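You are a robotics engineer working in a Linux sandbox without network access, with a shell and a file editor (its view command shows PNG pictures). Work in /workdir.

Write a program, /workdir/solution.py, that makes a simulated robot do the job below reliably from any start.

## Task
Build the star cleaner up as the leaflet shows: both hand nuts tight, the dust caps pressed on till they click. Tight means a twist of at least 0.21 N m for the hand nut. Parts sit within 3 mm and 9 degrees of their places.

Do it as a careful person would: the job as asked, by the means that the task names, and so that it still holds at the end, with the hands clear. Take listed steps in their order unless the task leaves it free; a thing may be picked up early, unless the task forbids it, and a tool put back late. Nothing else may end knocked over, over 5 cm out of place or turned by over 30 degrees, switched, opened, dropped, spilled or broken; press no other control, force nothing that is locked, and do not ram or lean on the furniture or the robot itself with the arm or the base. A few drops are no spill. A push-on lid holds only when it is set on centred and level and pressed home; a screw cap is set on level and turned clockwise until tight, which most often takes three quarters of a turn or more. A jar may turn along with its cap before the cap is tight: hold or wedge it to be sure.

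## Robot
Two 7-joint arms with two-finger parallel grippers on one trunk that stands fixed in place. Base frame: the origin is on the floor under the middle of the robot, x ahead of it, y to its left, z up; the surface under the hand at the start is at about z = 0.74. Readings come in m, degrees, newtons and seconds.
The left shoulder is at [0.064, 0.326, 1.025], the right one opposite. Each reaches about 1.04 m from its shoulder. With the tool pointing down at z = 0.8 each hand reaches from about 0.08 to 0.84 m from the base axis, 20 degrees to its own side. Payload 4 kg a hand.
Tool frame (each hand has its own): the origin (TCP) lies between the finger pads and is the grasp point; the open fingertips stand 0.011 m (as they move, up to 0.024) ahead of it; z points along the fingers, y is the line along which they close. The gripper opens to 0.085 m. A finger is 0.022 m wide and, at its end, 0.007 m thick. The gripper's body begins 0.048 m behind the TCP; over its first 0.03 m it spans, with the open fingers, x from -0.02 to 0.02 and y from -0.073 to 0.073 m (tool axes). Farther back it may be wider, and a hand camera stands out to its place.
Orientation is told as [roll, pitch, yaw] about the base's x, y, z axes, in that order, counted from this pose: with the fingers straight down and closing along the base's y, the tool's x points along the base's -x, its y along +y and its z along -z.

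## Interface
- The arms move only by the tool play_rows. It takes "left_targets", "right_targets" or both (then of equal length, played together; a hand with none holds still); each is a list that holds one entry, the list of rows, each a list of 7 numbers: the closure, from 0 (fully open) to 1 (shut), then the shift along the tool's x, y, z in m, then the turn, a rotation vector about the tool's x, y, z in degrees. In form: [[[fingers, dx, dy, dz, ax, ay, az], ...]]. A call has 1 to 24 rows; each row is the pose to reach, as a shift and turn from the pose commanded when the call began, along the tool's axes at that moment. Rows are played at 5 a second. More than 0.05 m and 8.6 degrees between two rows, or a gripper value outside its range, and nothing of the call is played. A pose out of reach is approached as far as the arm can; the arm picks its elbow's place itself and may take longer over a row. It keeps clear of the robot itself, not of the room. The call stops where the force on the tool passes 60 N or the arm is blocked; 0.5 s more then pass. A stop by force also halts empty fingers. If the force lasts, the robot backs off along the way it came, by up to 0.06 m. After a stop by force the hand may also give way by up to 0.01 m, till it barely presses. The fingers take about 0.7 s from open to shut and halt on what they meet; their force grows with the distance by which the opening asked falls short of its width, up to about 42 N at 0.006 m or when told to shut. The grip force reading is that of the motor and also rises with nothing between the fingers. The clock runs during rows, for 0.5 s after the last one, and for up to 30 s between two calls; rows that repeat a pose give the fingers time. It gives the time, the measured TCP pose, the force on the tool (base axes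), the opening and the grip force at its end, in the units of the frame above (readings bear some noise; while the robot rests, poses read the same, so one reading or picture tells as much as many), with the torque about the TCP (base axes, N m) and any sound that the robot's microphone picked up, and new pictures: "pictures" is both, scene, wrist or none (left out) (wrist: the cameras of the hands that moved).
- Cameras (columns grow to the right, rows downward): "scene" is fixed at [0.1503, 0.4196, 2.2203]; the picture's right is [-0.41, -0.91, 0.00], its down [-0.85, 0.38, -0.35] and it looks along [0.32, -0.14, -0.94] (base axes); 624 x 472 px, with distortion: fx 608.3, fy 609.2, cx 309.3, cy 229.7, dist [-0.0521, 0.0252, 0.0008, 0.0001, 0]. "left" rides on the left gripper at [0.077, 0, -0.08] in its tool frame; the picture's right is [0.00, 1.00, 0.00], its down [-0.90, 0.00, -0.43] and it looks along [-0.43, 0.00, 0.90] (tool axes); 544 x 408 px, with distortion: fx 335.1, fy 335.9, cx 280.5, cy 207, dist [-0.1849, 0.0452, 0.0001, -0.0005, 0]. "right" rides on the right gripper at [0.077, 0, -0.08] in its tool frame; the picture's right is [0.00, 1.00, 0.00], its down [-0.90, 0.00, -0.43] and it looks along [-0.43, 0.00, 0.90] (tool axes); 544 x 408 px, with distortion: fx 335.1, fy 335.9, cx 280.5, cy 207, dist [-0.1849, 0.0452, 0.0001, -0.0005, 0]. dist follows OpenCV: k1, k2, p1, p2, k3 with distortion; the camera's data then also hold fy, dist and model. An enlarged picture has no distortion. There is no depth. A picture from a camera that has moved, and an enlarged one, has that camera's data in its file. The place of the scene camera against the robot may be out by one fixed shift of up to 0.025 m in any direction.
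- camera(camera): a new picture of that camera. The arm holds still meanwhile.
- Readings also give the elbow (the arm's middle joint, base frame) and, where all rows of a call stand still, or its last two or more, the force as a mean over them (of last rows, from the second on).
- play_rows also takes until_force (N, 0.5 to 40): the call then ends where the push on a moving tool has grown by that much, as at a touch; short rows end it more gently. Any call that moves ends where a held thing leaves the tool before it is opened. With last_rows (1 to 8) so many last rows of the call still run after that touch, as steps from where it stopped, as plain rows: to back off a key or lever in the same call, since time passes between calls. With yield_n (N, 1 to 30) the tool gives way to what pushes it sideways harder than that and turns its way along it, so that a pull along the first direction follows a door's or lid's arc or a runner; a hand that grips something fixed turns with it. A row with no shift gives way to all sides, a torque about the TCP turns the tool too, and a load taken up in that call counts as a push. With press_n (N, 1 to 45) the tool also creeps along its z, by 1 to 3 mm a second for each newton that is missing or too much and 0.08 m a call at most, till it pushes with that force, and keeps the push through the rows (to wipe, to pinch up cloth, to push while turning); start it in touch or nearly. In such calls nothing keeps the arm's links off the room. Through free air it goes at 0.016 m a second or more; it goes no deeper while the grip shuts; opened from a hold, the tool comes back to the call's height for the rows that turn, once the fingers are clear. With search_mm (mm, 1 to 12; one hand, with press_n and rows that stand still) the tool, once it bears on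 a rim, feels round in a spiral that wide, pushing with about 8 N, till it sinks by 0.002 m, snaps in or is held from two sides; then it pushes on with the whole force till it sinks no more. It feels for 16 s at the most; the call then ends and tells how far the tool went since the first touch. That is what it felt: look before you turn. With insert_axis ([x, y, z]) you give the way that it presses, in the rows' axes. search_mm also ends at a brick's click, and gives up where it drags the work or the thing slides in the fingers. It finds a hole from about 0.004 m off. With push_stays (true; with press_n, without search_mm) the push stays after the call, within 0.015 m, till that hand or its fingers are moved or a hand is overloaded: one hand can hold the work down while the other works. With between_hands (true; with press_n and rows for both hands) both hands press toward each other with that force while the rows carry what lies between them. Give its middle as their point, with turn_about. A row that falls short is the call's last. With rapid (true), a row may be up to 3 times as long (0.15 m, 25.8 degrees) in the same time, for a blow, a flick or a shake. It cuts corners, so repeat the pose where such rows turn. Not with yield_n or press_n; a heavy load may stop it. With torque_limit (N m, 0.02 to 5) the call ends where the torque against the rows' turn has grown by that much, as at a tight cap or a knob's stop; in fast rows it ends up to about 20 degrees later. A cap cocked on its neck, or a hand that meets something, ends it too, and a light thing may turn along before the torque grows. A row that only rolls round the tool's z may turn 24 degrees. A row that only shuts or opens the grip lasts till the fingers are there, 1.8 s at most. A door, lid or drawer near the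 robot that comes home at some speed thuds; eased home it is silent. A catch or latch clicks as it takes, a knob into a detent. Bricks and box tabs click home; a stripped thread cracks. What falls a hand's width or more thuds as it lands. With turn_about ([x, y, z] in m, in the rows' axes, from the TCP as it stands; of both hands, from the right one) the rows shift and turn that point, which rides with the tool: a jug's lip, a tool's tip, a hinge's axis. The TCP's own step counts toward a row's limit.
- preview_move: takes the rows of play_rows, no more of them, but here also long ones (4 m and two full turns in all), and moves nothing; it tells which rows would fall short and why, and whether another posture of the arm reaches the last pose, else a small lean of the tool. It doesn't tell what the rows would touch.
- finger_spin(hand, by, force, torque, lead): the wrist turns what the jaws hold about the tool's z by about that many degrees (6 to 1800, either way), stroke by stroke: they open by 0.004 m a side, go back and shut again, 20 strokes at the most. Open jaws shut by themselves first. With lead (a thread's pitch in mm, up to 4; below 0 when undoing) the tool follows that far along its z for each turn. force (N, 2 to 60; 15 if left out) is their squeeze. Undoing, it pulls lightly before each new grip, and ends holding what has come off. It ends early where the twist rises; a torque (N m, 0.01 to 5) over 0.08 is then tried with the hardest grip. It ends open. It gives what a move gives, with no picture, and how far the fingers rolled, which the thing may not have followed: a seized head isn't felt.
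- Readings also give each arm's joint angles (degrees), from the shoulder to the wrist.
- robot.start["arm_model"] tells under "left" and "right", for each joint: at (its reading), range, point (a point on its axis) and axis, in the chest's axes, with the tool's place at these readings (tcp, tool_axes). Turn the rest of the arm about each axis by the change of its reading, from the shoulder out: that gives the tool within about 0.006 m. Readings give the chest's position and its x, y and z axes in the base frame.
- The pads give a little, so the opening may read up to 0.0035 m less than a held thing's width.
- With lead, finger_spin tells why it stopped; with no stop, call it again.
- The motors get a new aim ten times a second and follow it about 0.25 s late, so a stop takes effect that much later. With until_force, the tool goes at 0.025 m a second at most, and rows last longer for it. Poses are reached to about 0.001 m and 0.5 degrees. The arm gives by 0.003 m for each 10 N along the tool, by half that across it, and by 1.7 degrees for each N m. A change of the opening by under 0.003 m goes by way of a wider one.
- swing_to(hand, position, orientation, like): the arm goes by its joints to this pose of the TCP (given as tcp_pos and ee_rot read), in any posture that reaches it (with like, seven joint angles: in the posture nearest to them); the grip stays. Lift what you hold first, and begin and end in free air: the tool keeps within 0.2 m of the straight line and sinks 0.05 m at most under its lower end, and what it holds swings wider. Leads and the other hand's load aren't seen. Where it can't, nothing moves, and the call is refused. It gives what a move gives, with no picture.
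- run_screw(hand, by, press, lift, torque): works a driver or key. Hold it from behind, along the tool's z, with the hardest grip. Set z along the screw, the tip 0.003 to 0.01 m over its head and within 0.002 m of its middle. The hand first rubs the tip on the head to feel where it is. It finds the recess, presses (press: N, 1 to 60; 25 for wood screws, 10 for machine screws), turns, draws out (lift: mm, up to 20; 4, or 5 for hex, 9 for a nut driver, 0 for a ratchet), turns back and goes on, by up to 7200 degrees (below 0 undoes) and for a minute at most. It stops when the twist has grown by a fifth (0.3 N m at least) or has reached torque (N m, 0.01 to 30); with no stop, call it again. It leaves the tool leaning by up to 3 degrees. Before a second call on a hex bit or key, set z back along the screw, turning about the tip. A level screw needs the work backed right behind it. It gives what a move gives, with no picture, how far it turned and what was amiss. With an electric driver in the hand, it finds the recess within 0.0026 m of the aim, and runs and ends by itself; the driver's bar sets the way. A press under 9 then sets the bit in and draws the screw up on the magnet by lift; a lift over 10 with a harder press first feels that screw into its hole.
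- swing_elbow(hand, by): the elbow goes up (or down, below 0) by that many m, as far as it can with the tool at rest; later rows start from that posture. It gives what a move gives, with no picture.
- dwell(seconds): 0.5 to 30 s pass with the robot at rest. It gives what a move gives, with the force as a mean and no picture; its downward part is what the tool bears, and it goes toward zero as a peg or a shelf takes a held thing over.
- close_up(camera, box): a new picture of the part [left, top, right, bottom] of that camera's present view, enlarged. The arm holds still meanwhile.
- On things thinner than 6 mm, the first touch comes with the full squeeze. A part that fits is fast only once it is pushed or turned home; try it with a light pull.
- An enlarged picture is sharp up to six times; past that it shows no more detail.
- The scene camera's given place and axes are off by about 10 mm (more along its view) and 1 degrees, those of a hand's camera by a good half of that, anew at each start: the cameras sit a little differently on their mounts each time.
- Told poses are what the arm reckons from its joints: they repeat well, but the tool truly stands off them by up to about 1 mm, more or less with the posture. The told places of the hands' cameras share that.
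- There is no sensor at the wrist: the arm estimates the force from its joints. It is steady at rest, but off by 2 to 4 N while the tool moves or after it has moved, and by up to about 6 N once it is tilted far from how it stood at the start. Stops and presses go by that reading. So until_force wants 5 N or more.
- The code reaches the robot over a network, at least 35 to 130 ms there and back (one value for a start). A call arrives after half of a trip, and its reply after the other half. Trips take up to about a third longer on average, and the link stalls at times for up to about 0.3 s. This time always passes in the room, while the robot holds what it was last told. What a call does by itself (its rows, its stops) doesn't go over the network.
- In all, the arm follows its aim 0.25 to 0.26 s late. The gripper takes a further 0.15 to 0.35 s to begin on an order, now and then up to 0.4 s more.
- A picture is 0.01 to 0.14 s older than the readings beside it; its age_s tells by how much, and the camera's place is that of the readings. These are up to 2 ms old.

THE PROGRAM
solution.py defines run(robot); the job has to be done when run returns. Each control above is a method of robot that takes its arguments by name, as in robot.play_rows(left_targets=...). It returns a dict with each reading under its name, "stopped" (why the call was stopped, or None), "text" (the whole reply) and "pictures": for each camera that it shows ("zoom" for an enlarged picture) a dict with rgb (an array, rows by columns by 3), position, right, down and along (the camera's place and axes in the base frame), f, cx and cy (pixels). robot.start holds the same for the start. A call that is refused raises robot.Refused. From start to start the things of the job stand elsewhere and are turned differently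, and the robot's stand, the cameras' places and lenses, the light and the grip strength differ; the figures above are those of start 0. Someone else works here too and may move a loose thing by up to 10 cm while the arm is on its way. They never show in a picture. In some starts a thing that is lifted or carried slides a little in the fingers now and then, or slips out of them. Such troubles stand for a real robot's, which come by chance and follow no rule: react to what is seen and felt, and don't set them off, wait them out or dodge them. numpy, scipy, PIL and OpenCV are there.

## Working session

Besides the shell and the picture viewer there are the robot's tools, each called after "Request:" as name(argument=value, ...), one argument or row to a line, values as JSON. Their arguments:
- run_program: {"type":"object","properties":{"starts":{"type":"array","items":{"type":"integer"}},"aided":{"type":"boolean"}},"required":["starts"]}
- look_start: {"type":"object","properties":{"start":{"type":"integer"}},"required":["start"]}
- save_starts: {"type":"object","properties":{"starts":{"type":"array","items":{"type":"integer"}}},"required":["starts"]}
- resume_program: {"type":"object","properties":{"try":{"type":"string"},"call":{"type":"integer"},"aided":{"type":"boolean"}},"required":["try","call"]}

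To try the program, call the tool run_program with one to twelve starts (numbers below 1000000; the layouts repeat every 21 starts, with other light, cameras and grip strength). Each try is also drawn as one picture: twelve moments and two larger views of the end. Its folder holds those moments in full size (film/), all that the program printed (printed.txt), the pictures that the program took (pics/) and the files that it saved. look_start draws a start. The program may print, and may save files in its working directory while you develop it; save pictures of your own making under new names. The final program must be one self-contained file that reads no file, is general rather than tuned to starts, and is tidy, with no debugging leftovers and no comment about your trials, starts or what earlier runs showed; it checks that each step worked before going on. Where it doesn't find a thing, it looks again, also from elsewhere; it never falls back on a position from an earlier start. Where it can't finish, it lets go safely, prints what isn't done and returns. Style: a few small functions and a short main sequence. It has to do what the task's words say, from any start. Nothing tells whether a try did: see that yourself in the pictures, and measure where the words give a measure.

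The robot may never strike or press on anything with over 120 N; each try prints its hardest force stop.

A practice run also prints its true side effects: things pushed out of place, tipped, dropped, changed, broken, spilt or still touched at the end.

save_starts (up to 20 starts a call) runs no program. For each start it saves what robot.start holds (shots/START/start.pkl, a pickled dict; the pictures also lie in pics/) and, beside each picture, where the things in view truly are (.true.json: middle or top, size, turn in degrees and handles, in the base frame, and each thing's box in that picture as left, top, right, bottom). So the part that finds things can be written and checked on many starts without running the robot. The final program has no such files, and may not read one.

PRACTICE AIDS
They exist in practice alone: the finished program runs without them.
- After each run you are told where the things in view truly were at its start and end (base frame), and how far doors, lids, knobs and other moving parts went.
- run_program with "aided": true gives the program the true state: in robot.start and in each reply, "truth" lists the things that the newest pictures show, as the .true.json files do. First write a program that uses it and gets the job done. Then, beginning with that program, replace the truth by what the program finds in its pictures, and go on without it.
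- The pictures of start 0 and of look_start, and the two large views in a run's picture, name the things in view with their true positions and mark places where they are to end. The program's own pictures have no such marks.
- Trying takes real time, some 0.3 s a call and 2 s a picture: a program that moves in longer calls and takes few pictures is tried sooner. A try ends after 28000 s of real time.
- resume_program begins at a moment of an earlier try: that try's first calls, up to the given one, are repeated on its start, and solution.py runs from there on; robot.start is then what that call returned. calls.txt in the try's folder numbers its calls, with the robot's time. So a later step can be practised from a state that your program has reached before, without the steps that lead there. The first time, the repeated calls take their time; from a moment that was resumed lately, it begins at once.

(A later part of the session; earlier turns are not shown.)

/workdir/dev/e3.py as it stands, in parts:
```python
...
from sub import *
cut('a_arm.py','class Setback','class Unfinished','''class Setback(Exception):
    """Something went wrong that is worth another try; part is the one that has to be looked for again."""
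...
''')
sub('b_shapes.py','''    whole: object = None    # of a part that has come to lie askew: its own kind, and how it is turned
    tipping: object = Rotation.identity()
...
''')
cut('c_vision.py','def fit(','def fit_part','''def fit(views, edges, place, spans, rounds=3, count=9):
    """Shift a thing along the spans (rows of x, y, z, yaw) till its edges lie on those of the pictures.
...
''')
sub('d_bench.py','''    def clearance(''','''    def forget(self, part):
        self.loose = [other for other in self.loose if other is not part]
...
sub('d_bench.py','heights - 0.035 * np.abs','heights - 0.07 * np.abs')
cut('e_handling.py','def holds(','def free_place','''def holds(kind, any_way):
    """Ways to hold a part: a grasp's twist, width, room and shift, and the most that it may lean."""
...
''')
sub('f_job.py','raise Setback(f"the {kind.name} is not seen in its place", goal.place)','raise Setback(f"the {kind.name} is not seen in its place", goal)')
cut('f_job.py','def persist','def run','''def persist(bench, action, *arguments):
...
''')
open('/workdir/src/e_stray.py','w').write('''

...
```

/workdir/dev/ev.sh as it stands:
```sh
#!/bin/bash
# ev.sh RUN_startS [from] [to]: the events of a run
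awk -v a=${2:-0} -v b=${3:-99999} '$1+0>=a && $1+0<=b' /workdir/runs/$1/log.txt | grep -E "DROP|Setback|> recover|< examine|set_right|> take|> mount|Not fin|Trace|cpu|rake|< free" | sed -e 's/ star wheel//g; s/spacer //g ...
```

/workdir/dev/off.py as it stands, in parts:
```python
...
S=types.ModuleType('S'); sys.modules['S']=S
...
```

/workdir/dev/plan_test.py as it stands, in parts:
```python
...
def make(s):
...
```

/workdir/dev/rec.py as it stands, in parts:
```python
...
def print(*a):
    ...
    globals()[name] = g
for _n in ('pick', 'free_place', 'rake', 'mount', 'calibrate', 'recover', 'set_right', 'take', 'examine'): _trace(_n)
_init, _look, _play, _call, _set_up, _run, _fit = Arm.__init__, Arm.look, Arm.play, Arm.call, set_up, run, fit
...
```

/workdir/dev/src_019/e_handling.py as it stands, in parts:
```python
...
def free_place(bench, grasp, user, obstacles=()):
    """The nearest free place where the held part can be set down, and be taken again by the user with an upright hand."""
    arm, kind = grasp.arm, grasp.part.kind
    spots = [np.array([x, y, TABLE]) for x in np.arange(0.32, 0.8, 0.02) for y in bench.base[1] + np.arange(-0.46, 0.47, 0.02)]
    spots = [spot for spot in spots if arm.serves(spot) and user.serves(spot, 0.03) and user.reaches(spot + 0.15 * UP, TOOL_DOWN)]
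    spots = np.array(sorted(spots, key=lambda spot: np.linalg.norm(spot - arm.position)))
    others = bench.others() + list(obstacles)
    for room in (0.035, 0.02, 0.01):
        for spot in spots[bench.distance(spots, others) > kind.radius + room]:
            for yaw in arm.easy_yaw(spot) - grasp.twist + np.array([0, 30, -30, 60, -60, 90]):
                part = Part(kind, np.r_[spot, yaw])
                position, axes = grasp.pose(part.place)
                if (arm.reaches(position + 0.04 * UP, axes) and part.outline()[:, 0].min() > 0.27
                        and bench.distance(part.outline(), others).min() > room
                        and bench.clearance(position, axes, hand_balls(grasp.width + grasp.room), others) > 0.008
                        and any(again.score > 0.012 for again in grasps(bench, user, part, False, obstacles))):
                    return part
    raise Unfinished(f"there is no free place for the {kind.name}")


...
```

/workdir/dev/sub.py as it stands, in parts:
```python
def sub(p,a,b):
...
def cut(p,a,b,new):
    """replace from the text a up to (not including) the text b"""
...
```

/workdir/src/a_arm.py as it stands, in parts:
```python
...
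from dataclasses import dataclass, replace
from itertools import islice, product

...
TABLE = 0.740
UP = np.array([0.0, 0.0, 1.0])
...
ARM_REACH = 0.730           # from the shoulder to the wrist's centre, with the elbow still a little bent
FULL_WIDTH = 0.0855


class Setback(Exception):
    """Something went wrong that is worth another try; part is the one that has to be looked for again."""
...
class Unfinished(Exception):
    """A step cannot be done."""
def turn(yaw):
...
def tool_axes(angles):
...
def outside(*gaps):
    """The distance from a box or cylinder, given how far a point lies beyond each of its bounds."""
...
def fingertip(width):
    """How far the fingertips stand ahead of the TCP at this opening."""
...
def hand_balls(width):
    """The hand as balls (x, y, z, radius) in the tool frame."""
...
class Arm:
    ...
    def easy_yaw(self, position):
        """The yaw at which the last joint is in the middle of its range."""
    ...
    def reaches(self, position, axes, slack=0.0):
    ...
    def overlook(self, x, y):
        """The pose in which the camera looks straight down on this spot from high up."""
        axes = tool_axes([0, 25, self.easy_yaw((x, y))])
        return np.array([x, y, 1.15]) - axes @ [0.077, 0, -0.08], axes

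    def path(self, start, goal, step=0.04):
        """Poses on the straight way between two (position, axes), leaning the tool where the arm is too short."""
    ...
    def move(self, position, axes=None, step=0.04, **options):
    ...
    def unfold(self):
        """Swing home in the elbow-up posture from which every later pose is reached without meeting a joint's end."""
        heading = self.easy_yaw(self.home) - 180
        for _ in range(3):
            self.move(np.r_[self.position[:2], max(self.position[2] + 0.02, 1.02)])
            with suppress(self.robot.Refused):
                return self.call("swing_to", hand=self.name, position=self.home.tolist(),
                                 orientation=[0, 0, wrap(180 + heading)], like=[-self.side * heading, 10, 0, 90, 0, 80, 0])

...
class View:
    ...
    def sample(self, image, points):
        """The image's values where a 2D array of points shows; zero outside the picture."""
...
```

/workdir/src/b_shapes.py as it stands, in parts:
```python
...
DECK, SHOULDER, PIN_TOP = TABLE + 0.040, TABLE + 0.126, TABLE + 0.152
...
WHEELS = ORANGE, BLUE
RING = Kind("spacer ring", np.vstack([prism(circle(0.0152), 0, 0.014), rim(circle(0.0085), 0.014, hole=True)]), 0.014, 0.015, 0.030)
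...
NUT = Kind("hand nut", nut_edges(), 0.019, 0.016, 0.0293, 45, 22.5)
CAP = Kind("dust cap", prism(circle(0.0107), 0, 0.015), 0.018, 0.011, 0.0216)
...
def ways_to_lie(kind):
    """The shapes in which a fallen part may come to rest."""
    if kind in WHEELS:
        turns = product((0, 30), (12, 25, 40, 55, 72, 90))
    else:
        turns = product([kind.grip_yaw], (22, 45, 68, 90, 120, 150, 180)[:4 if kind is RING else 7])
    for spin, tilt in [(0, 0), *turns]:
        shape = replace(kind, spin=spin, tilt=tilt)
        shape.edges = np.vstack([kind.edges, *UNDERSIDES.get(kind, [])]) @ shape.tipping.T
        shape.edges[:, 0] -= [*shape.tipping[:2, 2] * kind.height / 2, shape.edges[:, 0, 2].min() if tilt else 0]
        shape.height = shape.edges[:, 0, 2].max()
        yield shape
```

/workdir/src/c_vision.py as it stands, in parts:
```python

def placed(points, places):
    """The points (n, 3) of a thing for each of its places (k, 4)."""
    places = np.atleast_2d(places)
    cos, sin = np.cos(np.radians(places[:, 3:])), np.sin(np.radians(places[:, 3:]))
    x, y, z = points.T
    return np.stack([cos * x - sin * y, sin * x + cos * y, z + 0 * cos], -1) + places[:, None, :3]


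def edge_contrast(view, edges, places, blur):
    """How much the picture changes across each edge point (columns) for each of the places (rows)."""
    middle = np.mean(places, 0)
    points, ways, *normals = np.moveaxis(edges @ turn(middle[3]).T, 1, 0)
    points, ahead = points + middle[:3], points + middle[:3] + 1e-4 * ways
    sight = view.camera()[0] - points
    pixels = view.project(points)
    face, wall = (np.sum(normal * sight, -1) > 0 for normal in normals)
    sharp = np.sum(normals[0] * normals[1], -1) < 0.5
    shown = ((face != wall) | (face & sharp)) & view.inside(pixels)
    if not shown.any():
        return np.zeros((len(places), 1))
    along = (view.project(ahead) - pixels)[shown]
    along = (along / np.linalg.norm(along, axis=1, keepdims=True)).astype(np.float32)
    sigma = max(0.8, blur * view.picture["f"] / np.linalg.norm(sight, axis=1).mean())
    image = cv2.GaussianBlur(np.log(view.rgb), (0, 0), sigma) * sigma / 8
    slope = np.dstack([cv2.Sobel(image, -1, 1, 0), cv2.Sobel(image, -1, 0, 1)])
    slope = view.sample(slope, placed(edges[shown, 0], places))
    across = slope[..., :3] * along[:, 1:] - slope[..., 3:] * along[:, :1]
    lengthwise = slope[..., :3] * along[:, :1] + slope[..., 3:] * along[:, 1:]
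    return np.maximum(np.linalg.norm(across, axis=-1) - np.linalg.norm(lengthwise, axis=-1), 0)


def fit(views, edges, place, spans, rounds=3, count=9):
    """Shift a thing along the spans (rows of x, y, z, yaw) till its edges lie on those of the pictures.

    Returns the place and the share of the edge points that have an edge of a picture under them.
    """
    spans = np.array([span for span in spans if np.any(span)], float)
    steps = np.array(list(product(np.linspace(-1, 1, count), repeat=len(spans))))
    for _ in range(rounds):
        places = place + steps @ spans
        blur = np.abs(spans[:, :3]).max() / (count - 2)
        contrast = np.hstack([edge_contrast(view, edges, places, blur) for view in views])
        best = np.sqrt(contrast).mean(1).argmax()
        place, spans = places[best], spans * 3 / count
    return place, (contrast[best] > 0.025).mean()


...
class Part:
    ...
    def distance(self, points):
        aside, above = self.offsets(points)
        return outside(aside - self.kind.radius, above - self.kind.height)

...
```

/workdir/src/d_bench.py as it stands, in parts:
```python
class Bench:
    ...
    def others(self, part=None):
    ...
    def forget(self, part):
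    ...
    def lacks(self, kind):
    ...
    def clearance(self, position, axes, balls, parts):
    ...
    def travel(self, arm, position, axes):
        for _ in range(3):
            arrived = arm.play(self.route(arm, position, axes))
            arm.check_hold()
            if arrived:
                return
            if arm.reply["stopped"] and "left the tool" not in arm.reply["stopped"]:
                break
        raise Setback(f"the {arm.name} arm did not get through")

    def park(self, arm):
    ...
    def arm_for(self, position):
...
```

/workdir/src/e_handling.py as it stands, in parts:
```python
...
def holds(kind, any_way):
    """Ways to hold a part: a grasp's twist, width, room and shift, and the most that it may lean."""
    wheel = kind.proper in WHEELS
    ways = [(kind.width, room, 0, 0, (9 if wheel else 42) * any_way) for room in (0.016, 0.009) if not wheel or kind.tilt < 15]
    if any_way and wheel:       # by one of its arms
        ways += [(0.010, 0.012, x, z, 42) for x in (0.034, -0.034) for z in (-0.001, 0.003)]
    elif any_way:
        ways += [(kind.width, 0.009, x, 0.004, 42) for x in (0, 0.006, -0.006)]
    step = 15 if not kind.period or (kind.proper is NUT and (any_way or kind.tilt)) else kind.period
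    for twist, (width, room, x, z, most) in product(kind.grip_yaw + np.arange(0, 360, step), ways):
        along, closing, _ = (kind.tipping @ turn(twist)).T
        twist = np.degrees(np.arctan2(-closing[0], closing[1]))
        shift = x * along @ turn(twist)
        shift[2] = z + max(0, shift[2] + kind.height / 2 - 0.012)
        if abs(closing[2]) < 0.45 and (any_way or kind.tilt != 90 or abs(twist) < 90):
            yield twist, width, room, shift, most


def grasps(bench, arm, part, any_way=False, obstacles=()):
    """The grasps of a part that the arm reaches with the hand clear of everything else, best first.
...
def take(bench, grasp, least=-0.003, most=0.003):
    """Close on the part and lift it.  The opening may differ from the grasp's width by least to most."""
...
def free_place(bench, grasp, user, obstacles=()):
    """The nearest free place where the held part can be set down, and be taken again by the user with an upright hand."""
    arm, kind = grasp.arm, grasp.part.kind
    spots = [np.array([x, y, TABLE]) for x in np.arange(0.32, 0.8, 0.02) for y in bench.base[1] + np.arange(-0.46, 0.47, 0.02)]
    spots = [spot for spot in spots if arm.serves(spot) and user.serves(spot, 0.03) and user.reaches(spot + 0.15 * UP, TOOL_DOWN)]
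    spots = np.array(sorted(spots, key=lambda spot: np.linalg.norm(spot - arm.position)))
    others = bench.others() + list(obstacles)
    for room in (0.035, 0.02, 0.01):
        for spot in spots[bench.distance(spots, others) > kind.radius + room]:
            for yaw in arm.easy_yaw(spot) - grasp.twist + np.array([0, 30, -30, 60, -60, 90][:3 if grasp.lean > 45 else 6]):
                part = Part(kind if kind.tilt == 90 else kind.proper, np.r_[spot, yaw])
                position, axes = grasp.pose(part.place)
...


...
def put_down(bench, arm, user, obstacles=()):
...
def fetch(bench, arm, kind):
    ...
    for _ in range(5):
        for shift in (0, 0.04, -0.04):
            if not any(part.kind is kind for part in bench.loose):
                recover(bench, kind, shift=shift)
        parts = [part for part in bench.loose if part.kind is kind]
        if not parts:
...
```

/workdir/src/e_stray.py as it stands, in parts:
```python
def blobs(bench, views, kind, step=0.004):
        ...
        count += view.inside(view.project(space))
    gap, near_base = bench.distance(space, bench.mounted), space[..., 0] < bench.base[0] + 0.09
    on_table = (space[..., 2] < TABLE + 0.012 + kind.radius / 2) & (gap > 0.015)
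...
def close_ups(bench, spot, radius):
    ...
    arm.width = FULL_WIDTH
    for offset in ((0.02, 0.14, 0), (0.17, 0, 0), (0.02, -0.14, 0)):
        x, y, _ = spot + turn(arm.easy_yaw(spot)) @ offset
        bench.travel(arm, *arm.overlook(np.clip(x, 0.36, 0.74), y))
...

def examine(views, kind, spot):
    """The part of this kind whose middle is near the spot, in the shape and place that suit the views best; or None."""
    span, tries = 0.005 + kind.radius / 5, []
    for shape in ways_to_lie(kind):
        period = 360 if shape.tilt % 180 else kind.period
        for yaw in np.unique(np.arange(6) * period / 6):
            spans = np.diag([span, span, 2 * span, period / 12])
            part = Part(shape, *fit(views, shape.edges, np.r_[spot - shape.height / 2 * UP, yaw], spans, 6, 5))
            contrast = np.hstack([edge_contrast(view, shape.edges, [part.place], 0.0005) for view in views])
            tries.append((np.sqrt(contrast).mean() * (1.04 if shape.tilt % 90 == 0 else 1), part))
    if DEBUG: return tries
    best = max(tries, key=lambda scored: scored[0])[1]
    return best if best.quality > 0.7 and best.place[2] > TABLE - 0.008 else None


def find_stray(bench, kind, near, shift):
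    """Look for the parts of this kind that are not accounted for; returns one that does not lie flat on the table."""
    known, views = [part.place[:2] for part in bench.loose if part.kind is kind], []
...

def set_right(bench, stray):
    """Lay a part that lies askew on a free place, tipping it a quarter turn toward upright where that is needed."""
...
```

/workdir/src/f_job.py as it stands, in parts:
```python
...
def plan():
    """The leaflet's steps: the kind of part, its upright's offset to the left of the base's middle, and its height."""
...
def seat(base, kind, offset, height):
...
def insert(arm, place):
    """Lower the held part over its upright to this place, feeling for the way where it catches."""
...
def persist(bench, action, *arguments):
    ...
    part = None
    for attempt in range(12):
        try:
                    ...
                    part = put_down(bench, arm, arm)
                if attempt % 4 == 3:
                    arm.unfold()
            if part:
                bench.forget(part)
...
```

```bash
cd /workdir && python3 - <<'E'
import sys,re; sys.path.insert(0,'dev')
from sub import *
cut('b_shapes.py','    if kind in WHEELS:\n        turns','        shape = replace','''    spins, most = (0, 30) if kind in WHEELS else [kind.grip_yaw], 180 if kind in (NUT, CAP) else 90
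    for spin, tilt in [(0, 0), *product(spins, range(15, most + 1, 15))]:
''')
sub('c_vision.py',"return outside(aside - self.kind.radius, above - self.kind.height)","return outside(aside - self.kind.radius, above - self.kind.height, -above)")
cut('e_stray.py','def examine','def find_stray','''def examine(views, kind, spot):
    """The part of this kind whose middle is near the spot, in the shape and place that suit the views best; or None."""
    span, tries = 0.005 + kind.radius / 5, []
    for shape in ways_to_lie(kind):
        period = 360 if shape.tilt % 180 else kind.period
        for yaw in np.unique(np.arange(6) * period / 6):
            start, spans = np.r_[spot - shape.height / 2 * UP, yaw], np.diag([span, span, 2 * span, period / 12])
            place = fit(views, shape.edges[::len(shape.edges) // 100 | 1], start, spans, 6, 5)[0]
            contrast = np.hstack([edge_contrast(view, shape.edges, [place], 0.0005) for view in views])
            match = np.sqrt(contrast).mean() * (1.04 if shape.tilt % 90 == 0 else 1)
            tries.append((match, Part(shape, place, (contrast > LEAST_CONTRAST).mean())))
    if DEBUG: return tries
    best = max(tries, key=lambda scored: scored[0])[1]
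    return best if best.quality > 0.66 and best.place[2] > TABLE - 0.008 else None


''')
sub('c_vision.py',"(contrast[best] > 0.025)","(contrast[best] > LEAST_CONTRAST)")
sub('c_vision.py',"\n\ndef placed(","\n\nLEAST_CONTRAST = 0.025\n\n\ndef placed(")
E
python3 -c "
import sys; sys.path.insert(0,'dev')
from off import *
print([(k.name,len(next(S.ways_to_lie(k)).edges)) for k in S.NEEDED])"
time python3 dev/exam_run.py "[0,2,9,10,23,29,31,32,33,34,36,47,51,64,66,78,80,89,100,5,104,106,128,136,77]"
```

```text
[('orange star wheel', 252), ('blue star wheel', 252), ('spacer ring', 376), ('bridge bar', 288), ('hand nut', 380), ('dust cap', 360)]
0 spacer ring 17s t0 0.724 q1.00 z40 | t15 0.494 q0.91 z37 | t30 0.407 q0.72 z31
2 spacer ring 11s t90 0.599 q0.91 z39 | t75 0.323 q0.65 z38 | t30 0.241 q0.45 z46
9 spacer ring 17s t90 0.366 q0.88 z-1 | t75 0.242 q0.55 z-1 | t60 0.164 q0.41 z-19
10 spacer ring 17s t0 0.586 q0.97 z1 | t15 0.431 q0.88 z-3 | t30 0.355 q0.70 z-9
23 spacer ring 11s t15 0.278 q0.56 z55 | t30 0.260 q0.51 z48 | t60 0.245 q0.49 z37
29 hand nut 39s t90 0.460 q0.82 z-0 | t75 0.280 q0.57 z-0 | t120 0.239 q0.51 z-1
31 hand nut 40s t0 0.514 q0.89 z0 | t15 0.373 q0.73 z-2 | t180 0.347 q0.68 z5
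32 dust cap 21s t0 0.607 q1.00 z138 | t30 0.440 q0.80 z136 | t15 0.434 q0.79 z137
33 dust cap 33s t0 0.510 q1.00 z-0 | t15 0.411 q0.87 z-0 | t180 0.365 q0.71 z0
34 dust cap 32s t90 0.432 q0.90 z1 | t75 0.347 q0.77 z-0 | t30 0.317 q0.79 z-2
36 dust cap 32s t90 0.412 q0.80 z-0 | t0 0.333 q0.82 z0 | t75 0.332 q0.74 z-1
47 orange star 41s t90 0.353 q0.79 z2 | t75 0.167 q0.42 z-18 | t60 0.124 q0.29 z5
51 orange star 41s t0 0.557 q0.99 z1 | t15 0.419 q0.82 z-7 | t30 0.303 q0.63 z-15
64 spacer ring 16s t0 0.438 q0.79 z38 | t15 0.392 q0.71 z34 | t30 0.341 q0.63 z32
66 orange star 40s t0 0.598 q0.99 z1 | t15 0.397 q0.81 z-8 | t30 0.274 q0.59 z-16
78 blue star w 41s t15 0.479 q0.95 z-0 | t0 0.352 q0.70 z9 | t30 0.302 q0.65 z-7
80 blue star w 41s t15 0.461 q0.94 z-2 | t0 0.379 q0.79 z6 | t30 0.305 q0.60 z-9
89 orange star 43s t15 0.486 q0.94 z-5 | t0 0.456 q0.90 z3 | t30 0.338 q0.66 z-12
100 spacer ring 11s t75 0.431 q0.81 z107 | t90 0.341 q0.65 z108 | t45 0.263 q0.45 z105
5 spacer ring 5s t60 0.387 q0.65 z-13 | t75 0.248 q0.58 z-41 | t45 0.232 q0.47 z-12
104 spacer ring 12s t90 0.321 q0.47 z102 | t75 0.197 q0.47 z35 | t60 0.145 q0.43 z43
106 spacer ring 11s t60 0.182 q0.35 z156 | t90 0.174 q0.39 z107 | t75 0.157 q0.36 z168
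128 spacer ring 11s t60 0.227 q0.40 z151 | t45 0.190 q0.39 z147 | t15 0.186 q0.41 z151
136 spacer ring 17s t90 0.215 q0.50 z53 | t60 0.152 q0.40 z53 | t75 0.144 q0.35 z60
77 blue star w 26s t0 0.348 q0.71 z54 | t15 0.254 q0.55 z50 | t90 0.230 q0.54 z64
real	5m27.817s
user	9m0.924s
sys	1m27.140s
```

```bash
cd /workdir && python3 - <<'E'
import sys,re; sys.path.insert(0,'dev')
from sub import *
sub('a_arm.py','from itertools','from functools import lru_cache\nfrom itertools')
sub('c_vision.py','''    sigma = max(0.8, blur * view.picture["f"] / np.linalg.norm(sight, axis=1).mean())
    image = cv2.GaussianBlur(np.log(view.rgb), (0, 0), sigma) * sigma / 8
    slope = np.dstack([cv2.Sobel(image, -1, 1, 0), cv2.Sobel(image, -1, 0, 1)])
    slope = view.sample(slope, placed(edges[shown, 0], places))
''','''    sigma = blur * view.picture["f"] / np.linalg.norm(sight, axis=1).mean()
    slope = view.sample(slopes(view, max(0, round(6 * np.log(sigma / 0.8)))), placed(edges[shown, 0], places))
''')
sub('c_vision.py','def edge_contrast(','''@lru_cache(32)
def slopes(view, softness):
    """How the blurred picture's three colours change along its rows and its columns."""
    sigma = 0.8 * np.exp(softness / 6)
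    image = cv2.GaussianBlur(np.log(view.rgb), (0, 0), sigma) * np.float32(sigma / 8)
    return np.dstack([cv2.Sobel(image, -1, 1, 0), cv2.Sobel(image, -1, 0, 1)])


def edge_contrast(''')
sub('e_stray.py','best.quality > 0.66','best.quality > 0.7')
cut('e_stray.py','    gap, near_base =','    tops = ','''    gap = np.minimum(bench.distance(space, bench.others()), space[..., 2] - TABLE)
    rests = (gap > 0.002) & (gap < kind.radius + 0.004) & ((space[..., 0] < bench.base[0] + 0.09) | (space[..., 2] < DECK + 0.006))
    score = (rests * votes / count).reshape(len(x), len(y), -1)
''')
sub('e_stray.py',"spot + turn(arm.easy_yaw(spot)) @ offset","spot + turn(arm.easy_yaw(spot)) @ offset * (CAMERA_HEIGHT - spot[2])")
sub('e_stray.py',"((0.02, 0.14, 0), (0.17, 0, 0), (0.02, -0.14, 0))","((0.05, 0.35, 0), (0.42, 0, 0), (0.05, -0.35, 0))")
sub('a_arm.py',"np.array([x, y, 1.15])","np.array([x, y, CAMERA_HEIGHT])")
sub('a_arm.py',"FULL_WIDTH = 0.0855\n","FULL_WIDTH = 0.0855\nCAMERA_HEIGHT = 1.15\n")
cut('e_stray.py','def set_right',None,'''def drag(bench, stray):
    """Draw a part that the fingers cannot get round away from the uprights, with the fingertips pressed on it."""
    top = stray.place[:3] + stray.kind.height * UP
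    arm, options = bench.arm_for(top), []
    for side, lean, yaw, out in product((1, -1), range(0, 61, 10), range(90, 271, 15), (0, 0.006, 0.012, 0.018)):
        axes, way = tool_axes([0, lean, yaw]), np.array([side, 0, 0])
        position = top + out * way - axes @ [-0.008 * (lean > 0), 0, fingertip(0)]
        if arm.reaches(position + 0.03 * way, axes) and out < stray.kind.radius + 0.004 * (lean == 0):
            room = min(bench.clearance(position + pull * way, axes, hand_balls(0), bench.mounted) for pull in (0, 0.015, 0.03))
            options.append((min(room, 0.004) - out / 10 + side * (top[0] - bench.base[0]) / 20, position, axes, way))
    if not options:
        raise Unfinished(f"a {stray.kind.name} has fallen out of reach")
    _, position, axes, way = max(options, key=lambda option: option[0])
    arm.width = 0
    bench.travel(arm, position - 0.05 * axes[:, 2], axes)
    if arm.move(position + 0.004 * UP, axes, 0.005, until_force=6):
        arm.move(position - stray.kind.height / 2 * UP, axes, 0.002, until_force=6)
    arm.move(arm.position + 0.03 * way - 0.001 * UP, axes, 0.004, until_force=20)
    arm.move(arm.position - 0.05 * axes[:, 2], axes)


def set_right(bench, stray):
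    """Take a stray part a step toward lying flat on the table; returns about where it is then."""
    kind, tilt = stray.kind.proper, stray.kind.tilt
    stray.place[2] = max(stray.place[2], TABLE)
    for tip_up in (tilt in (90, 180) and kind not in WHEELS, False):
        options = [grasp for arm in bench.arms for grasp in grasps(bench, arm, stray, not tip_up)]
        if options:
            grasp = take(bench, max(options, key=lambda grasp: grasp.score), -0.012, 0.01)
            if tip_up:      # lean the hand till the part will drop back on its foot
                grasp.shift, grasp.lean = -0.002 * UP, 52 if kind is RING else 72
            if tip_up or tilt != 90:
                grasp.part = Part(kind, stray.place)
            part = put_down(bench, grasp.arm, grasp.arm)
            bench.forget(part)
            if tip_up:
                grasp.arm.unfold()
            return part.place
    drag(bench, stray)
    return stray.place


def recover(bench, kind, near=None):
    """Find the parts of this kind again, first near this place, and see that they lie flat on the table."""
    for shift in (0, 0.04, -0.04):
        for _ in range(6):
            stray = find_stray(bench, kind, near, shift)
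            if stray is None:
                break
            near = set_right(bench, stray)
        if not bench.lacks(kind):
            return
''')
sub('e_handling.py','''        for shift in (0, 0.04, -0.04):
            if not any(part.kind is kind for part in bench.loose):
                recover(bench, kind, shift=shift)
''','''        if not any(part.kind is kind for part in bench.loose):
            recover(bench, kind)
''')
sub('e_handling.py',"part = Part(kind if kind.tilt == 90 else kind.proper, np.r_[spot, yaw])","part = Part(kind, np.r_[spot, yaw])")
sub('e_handling.py','''        ways += [(0.010, 0.012, x, z, 42) for x in (0.034, -0.034) for z in (-0.001, 0.003)]
    elif any_way:
        ways += [(kind.width, 0.009, x, 0.004, 42) for x in (0, 0.006, -0.006)]
''','''        ways += [(0.010, 0.012, x, z, 42) for x in (0.034, -0.034) for z in (-0.001, 0.003) if kind.tilt < 70]
    elif any_way:
        ways += [(kind.width, 0.009, x, 0.004, 42) for x in (0, 0.006, -0.006)]
''')
sub('e_handling.py',"if not wheel or kind.tilt < 15]","if not wheel or kind.tilt < 20]")
sub('d_bench.py','''        for _ in range(3):
            arrived = arm.play''','''        for attempt in range(3):
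            arrived = arm.play''')
sub('d_bench.py','''                break
        raise Setback(f"the {arm.name} arm''','''                break
            if attempt == 1:
                arm.unfold()
        raise Setback(f"the {arm.name} arm''')
sub('f_job.py','''                if attempt % 4 == 3:
                    arm.unfold()
''','')
sub('f_job.py','for attempt in range(12):','for _ in range(12):')
E
time python3 dev/exam_run.py "[0,2,9,29,31,33,36,47,51,64,80,100,5,104]"; cat dev/regress.py dev/plan_test.py
```

```text
0 spacer ring 3s t0 0.725 q1.00 z40 | t15 0.498 q0.90 z37 | t30 0.412 q0.72 z31
2 spacer ring 2s t90 0.577 q0.91 z39 | t75 0.333 q0.68 z38 | t30 0.244 q0.47 z46
9 spacer ring 3s t90 0.364 q0.88 z-1 | t75 0.243 q0.56 z-1 | t15 0.164 q0.37 z8
29 hand nut 8s t90 0.456 q0.81 z-1 | t75 0.275 q0.54 z-1 | t120 0.238 q0.51 z-1
31 hand nut 8s t0 0.518 q0.89 z0 | t15 0.381 q0.75 z-2 | t180 0.351 q0.68 z5
33 dust cap 5s t0 0.514 q1.00 z-0 | t15 0.415 q0.87 z-0 | t180 0.369 q0.72 z0
36 dust cap 5s t90 0.413 q0.80 z-0 | t0 0.338 q0.82 z0 | t75 0.335 q0.75 z-1
47 orange star 12s t90 0.358 q0.80 z2 | t75 0.162 q0.41 z-19 | t60 0.130 q0.28 z4
51 orange star 11s t0 0.557 q0.99 z1 | t15 0.419 q0.82 z-7 | t30 0.302 q0.63 z-15
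64 spacer ring 3s t0 0.435 q0.80 z38 | t15 0.391 q0.71 z34 | t45 0.338 q0.60 z28
80 blue star w 10s t15 0.458 q0.93 z-2 | t0 0.387 q0.78 z6 | t30 0.307 q0.61 z-9
100 spacer ring 2s t75 0.440 q0.81 z107 | t90 0.344 q0.67 z108 | t60 0.277 q0.51 z122
5 spacer ring 1s t60 0.385 q0.66 z-13 | t75 0.249 q0.56 z-41 | t45 0.230 q0.46 z-12
104 spacer ring 2s t90 0.314 q0.46 z101 | t75 0.190 q0.46 z35 | t60 0.140 q0.42 z43
import sys; sys.path.insert(0,'dev')
from off import *
import importlib
O=types.ModuleType('O'); sys.modules['O']=O
exec(compile(open('dev/good_019.py').read(),'old','exec'),O.__dict__)
n=d=0
for run in sys.argv[1:]:
    arms,V=views(run)
    for i,v in enumerate(V[:26:2]):
        a=O.find_parts(v); b=S.find_parts(v); n+=len(a)
        for p in a:
            if not any(q.kind.name==p.kind.name and np.linalg.norm(q.place[:2]-p.place[:2])<0.001 for q in b): print(run,2*i,'lost',p.kind.name,p.place,round(p.quality,2))
        for q in b:
            if not any(q.kind.name==p.kind.name and np.linalg.norm(q.place[:2]-p.place[:2])<0.001 for p in a): print(run,2*i,'new',q.kind.name,q.place,round(q.quality,2))
    print(run,O.find_base(V[1]),S.find_base(V[1]))
print(n)
import sys,time; sys.path.insert(0,'dev')
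from off import *
def bench_of(s):
    arms,V=calibrated(s); A=[arms['left'],arms['right']]
    vs=sorted([v for v in V if v.tool[0][2]>1 and v.tool[0][0]>0.6],key=lambda v:abs(v.tool[0][1]-YB[s]))
    base=np.array([0.6745,YB[s],0.74,0]); b=S.Bench(A,base,S.find_leaflet(vs[:2],base))
    for v in V:
        if v.tool[0][2]>1: b.update(v)
    return b
import os
B={}
if os.path.exists('dev/benches.pkl'): B=pickle.load(open('dev/benches.pkl','rb'))
else:
    for s in range(11):
        b=bench_of(s); B[s]=(b.base,b.leaflet,[(p.kind.name,p.place) for p in b.loose])
    pickle.dump(B,open('dev/benches.pkl','wb'))
K={k.name:k for k in (S.ORANGE,S.BLUE,S.RING,S.BAR,S.NUT,S.CAP)}
def make(s):
    r=FakeRobot(); b=S.Bench([S.Arm(r,'left',1),S.Arm(r,'right',-1)],*B[s][:2]); b.loose=[S.Part(K[n],p.copy()) for n,p in B[s][2]]; return b
if __name__=='__main__':
  for s in range(11):
    b=make(s); fin=[S.seat(b.base,*st) for st in S.plan()]; out=[]; t=time.time()
    for p in b.loose:
        best=lambda o:max([g for a in b.arms for g in S.grasps(b,a,p,True,o)],key=lambda g:g.score,default=None)
        g,f=best(()),best(fin)
        if f is None or f.score<0.012: out.append('%s(%.3f,%.3f) now %s fin %s'%(p.kind.name,*p.place[:2],g and '%.4f/l%d/r%.0f/z%.0f'%(g.score,g.lean,g.room*1e3,g.shift[2]*1e3),f and '%.4f'%f.score))
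    print(s,len(b.loose),round(time.time()-t,1),out)
real	0m40.051s
user	1m16.211s
sys	0m0.395s
```

```bash
cd /workdir && sed -i '/if DEBUG: return tries/d' src/e_stray.py && python3 dev/regress.py 019_start21 019_start24 019_start29 021_start47 && python3 dev/plan_test.py && python3 - <<'E'
import sys; sys.path.insert(0,'dev')
from plan_test import *
b=make(0); b.loose=[]; st=S.plan()
for n in (1,4,13):
    b.mounted=[S.seat(b.base,*s) for s in st[:n]]
    print('mounted',n)
    for x in (-0.035,-0.02,0,0.02,0.035):
        row=[]
        for y in (-0.11,-0.085,-0.066,-0.018,0,0.066,0.09):
            kind=S.RING if n<13 else S.CAP
            p=S.Part(kind,b.base+[x,y,0.04,0])
            if b.distance(p.place[:3]+0.013*S.UP+0*S.UP,b.mounted)<0.012: row.append('   .   '); continue
            g=max([g for a in b.arms for g in S.grasps(b,a,p,True)],key=lambda g:g.score,default=None)
            row.append(' y%3d/%2d'%(g.twist%360,g.lean) if g else '  none ')
        print('%5.3f'%x,*row)
E
```

```text
019_start21 0 lost dust cap [ 0.6765 -0.1898  0.74    0.    ] 1.0
019_start21 0 lost dust cap [ 0.8188 -0.2229  0.74    0.    ] 0.98
019_start21 0 new dust cap [ 0.6765 -0.1921  0.74    0.    ] 1.0
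019_start21 0 new dust cap [ 0.8198 -0.2255  0.74    0.    ] 0.98
019_start21 6 lost dust cap [ 0.6753 -0.1894  0.74    0.    ] 1.0
019_start21 6 lost blue star wheel [ 0.5695 -0.3372  0.74   24.722 ] 0.89
019_start21 6 new dust cap [ 0.6775 -0.1908  0.74    0.    ] 1.0
019_start21 10 lost dust cap [ 0.6756 -0.1915  0.74    0.    ] 1.0
019_start21 10 new dust cap [ 0.6769 -0.1903  0.74    0.    ] 1.0
019_start21 12 new blue star wheel [  0.7042  -0.2972   0.74   -23.7121] 0.93
019_start21 14 lost dust cap [ 0.6749 -0.1896  0.74    0.    ] 1.0
019_start21 14 new dust cap [ 0.6767 -0.1904  0.74    0.    ] 1.0
019_start21 (array([ 0.6746,  0.08  ,  0.74  , -0.0926]), np.float64(0.843915343915344)) (array([ 0.6746,  0.08  ,  0.74  , -0.0926]), np.float64(0.843915343915344))
019_start24 4 lost dust cap [ 0.6261 -0.2606  0.74    0.    ] 1.0
019_start24 4 new dust cap [ 0.6255 -0.2628  0.74    0.    ] 1.0
019_start24 6 lost dust cap [ 0.6251 -0.2622  0.74    0.    ] 1.0
019_start24 6 new dust cap [ 0.6271 -0.2628  0.74    0.    ] 1.0
019_start24 24 lost dust cap [ 0.6272 -0.2593  0.74    0.    ] 1.0
019_start24 24 new dust cap [ 0.6268 -0.2626  0.74    0.    ] 1.0
019_start24 (array([ 0.6744, -0.0705,  0.74  ,  0.    ]), np.float64(0.873015873015873)) (array([ 0.6744, -0.0705,  0.74  ,  0.    ]), np.float64(0.873015873015873))
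019_start29 0 lost dust cap [ 0.7655 -0.1455  0.74    0.    ] 1.0
019_start29 0 lost dust cap [ 0.7745 -0.2409  0.74    0.    ] 0.97
019_start29 0 new dust cap [ 0.7661 -0.1475  0.74    0.    ] 1.0
019_start29 0 new dust cap [ 0.7751 -0.2436  0.74    0.    ] 0.98
019_start29 4 lost dust cap [ 0.7656 -0.1456  0.74    0.    ] 1.0
019_start29 4 lost dust cap [ 0.7744 -0.2411  0.74    0.    ] 0.98
019_start29 4 new dust cap [ 0.7659 -0.1475  0.74    0.    ] 1.0
019_start29 4 new dust cap [ 0.7748 -0.2437  0.74    0.    ] 1.0
019_start29 6 lost dust cap [ 0.7687 -0.2413  0.74    0.    ] 1.0
019_start29 8 lost dust cap [ 0.762  -0.1484  0.74    0.    ] 1.0
019_start29 8 lost dust cap [ 0.7708 -0.2438  0.74    0.    ] 1.0
019_start29 8 new dust cap [ 0.7624 -0.1466  0.74    0.    ] 1.0
019_start29 8 new dust cap [ 0.7714 -0.2428  0.74    0.    ] 1.0
019_start29 22 lost dust cap [0.9242 0.0967 0.74   0.    ] 0.78
019_start29 22 new dust cap [0.9269 0.0979 0.74   0.    ] 0.76
019_start29 (array([ 0.6724, -0.0192,  0.74  , -0.0926]), np.float64(0.8783068783068783)) (array([ 0.6724, -0.0192,  0.74  , -0.0926]), np.float64(0.8783068783068783))
021_start47 0 lost dust cap [ 0.7611 -0.1154  0.74    0.    ] 1.0
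021_start47 0 new dust cap [ 0.7618 -0.1171  0.74    0.    ] 1.0
021_start47 6 lost dust cap [0.7498 0.2092 0.74   0.    ] 1.0
021_start47 6 new dust cap [0.75   0.2078 0.74   0.    ] 1.0
021_start47 10 lost dust cap [ 0.7588 -0.1162  0.74    0.    ] 1.0
021_start47 10 new dust cap [ 0.7605 -0.1146  0.74    0.    ] 1.0
021_start47 14 lost dust cap [ 0.758  -0.1148  0.74    0.    ] 1.0
021_start47 14 new dust cap [ 0.7606 -0.1148  0.74    0.    ] 1.0
021_start47 24 lost dust cap [0.9414 0.2771 0.74   0.    ] 0.85
021_start47 (array([ 0.6752,  0.2795,  0.74  , -0.0926]), np.float64(0.91005291005291)) (array([ 0.6753,  0.2795,  0.74  , -0.0926]), np.float64(0.91005291005291))
303
0 17 5.0 ['hand nut(0.748,0.023) now 0.0098/l6/r16/z0 fin None']
1 16 4.1 ['spacer ring(0.787,-0.046) now 0.0168/l12/r16/z0 fin 0.0111']
2 17 3.5 []
3 16 5.7 ['spacer ring(0.775,-0.081) now 0.0184/l6/r16/z0 fin 0.0011', 'hand nut(0.593,-0.065) now 0.0156/l15/r16/z0 fin 0.0114']
4 17 3.2 []
5 17 4.5 ['dust cap(0.749,0.208) now 0.0146/l0/r16/z0 fin 0.0064']
6 17 3.1 ['spacer ring(0.773,-0.105) now 0.0184/l6/r16/z0 fin 0.0090']
7 17 4.8 ['spacer ring(0.771,-0.020) now 0.0171/l9/r16/z0 fin 0.0059']
8 17 3.9 []
9 17 4.8 ['bridge bar(0.901,0.286) now None fin None', 'spacer ring(0.771,0.001) now 0.0164/l12/r16/z0 fin 0.0034', 'dust cap(0.749,-0.128) now 0.0144/l0/r16/z0 fin None']
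10 17 4.1 ['hand nut(0.830,-0.282) now 0.0109/l15/r16/z0 fin 0.0109']
mounted 1
-0.035  y210/ 3  y180/ 0  y180/ 0  y210/ 0    .       .     y150/ 3
-0.020  y210/ 9  y180/ 9  y 89/ 0    .       .       .     y165/27
0.000    .       .     y255/ 0    .       .       .       .   
0.020  y315/ 9  y 75/ 6  y 89/ 0    .       .       .      none 
0.035  y180/ 0  y180/ 3  y180/ 0  y150/ 0    .       .     y210/ 0
mounted 4
-0.035  y210/ 3  y210/ 3    .       .       .       .     y150/ 3
-0.020  y210/ 9    .       .       .       .       .     y165/27
0.000    .       .       .       .       .       .       .   
0.020  y315/ 9    .       .       .       .       .      none 
0.035  y165/ 0   none     .       .       .       .     y210/ 0
mounted 13
-0.035  y210/ 6  y225/18    .       .       .       .     y150/12
-0.020  y210/18    .       .       .       .       .      none 
0.000    .       .       .       .       .       .       .   
0.020  y300/18    .       .       .       .       .      none 
0.035  y165/ 0   none     .       .       .       .     y 45/15
```

```bash
cd /workdir && sed -i "s/'set_right', 'take', 'examine')/'set_right', 'take', 'examine', 'drag')/" dev/rec.py && sed -i 's/|rake|/|rake|drag|/' dev/ev.sh && cat src/*.py dev/rec.py dev/x_drop.py > solution.py; python3 -c "
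import runpy; runpy.run_path('solution.py')"; rm -f log.txt
```

```text
(no output)
```

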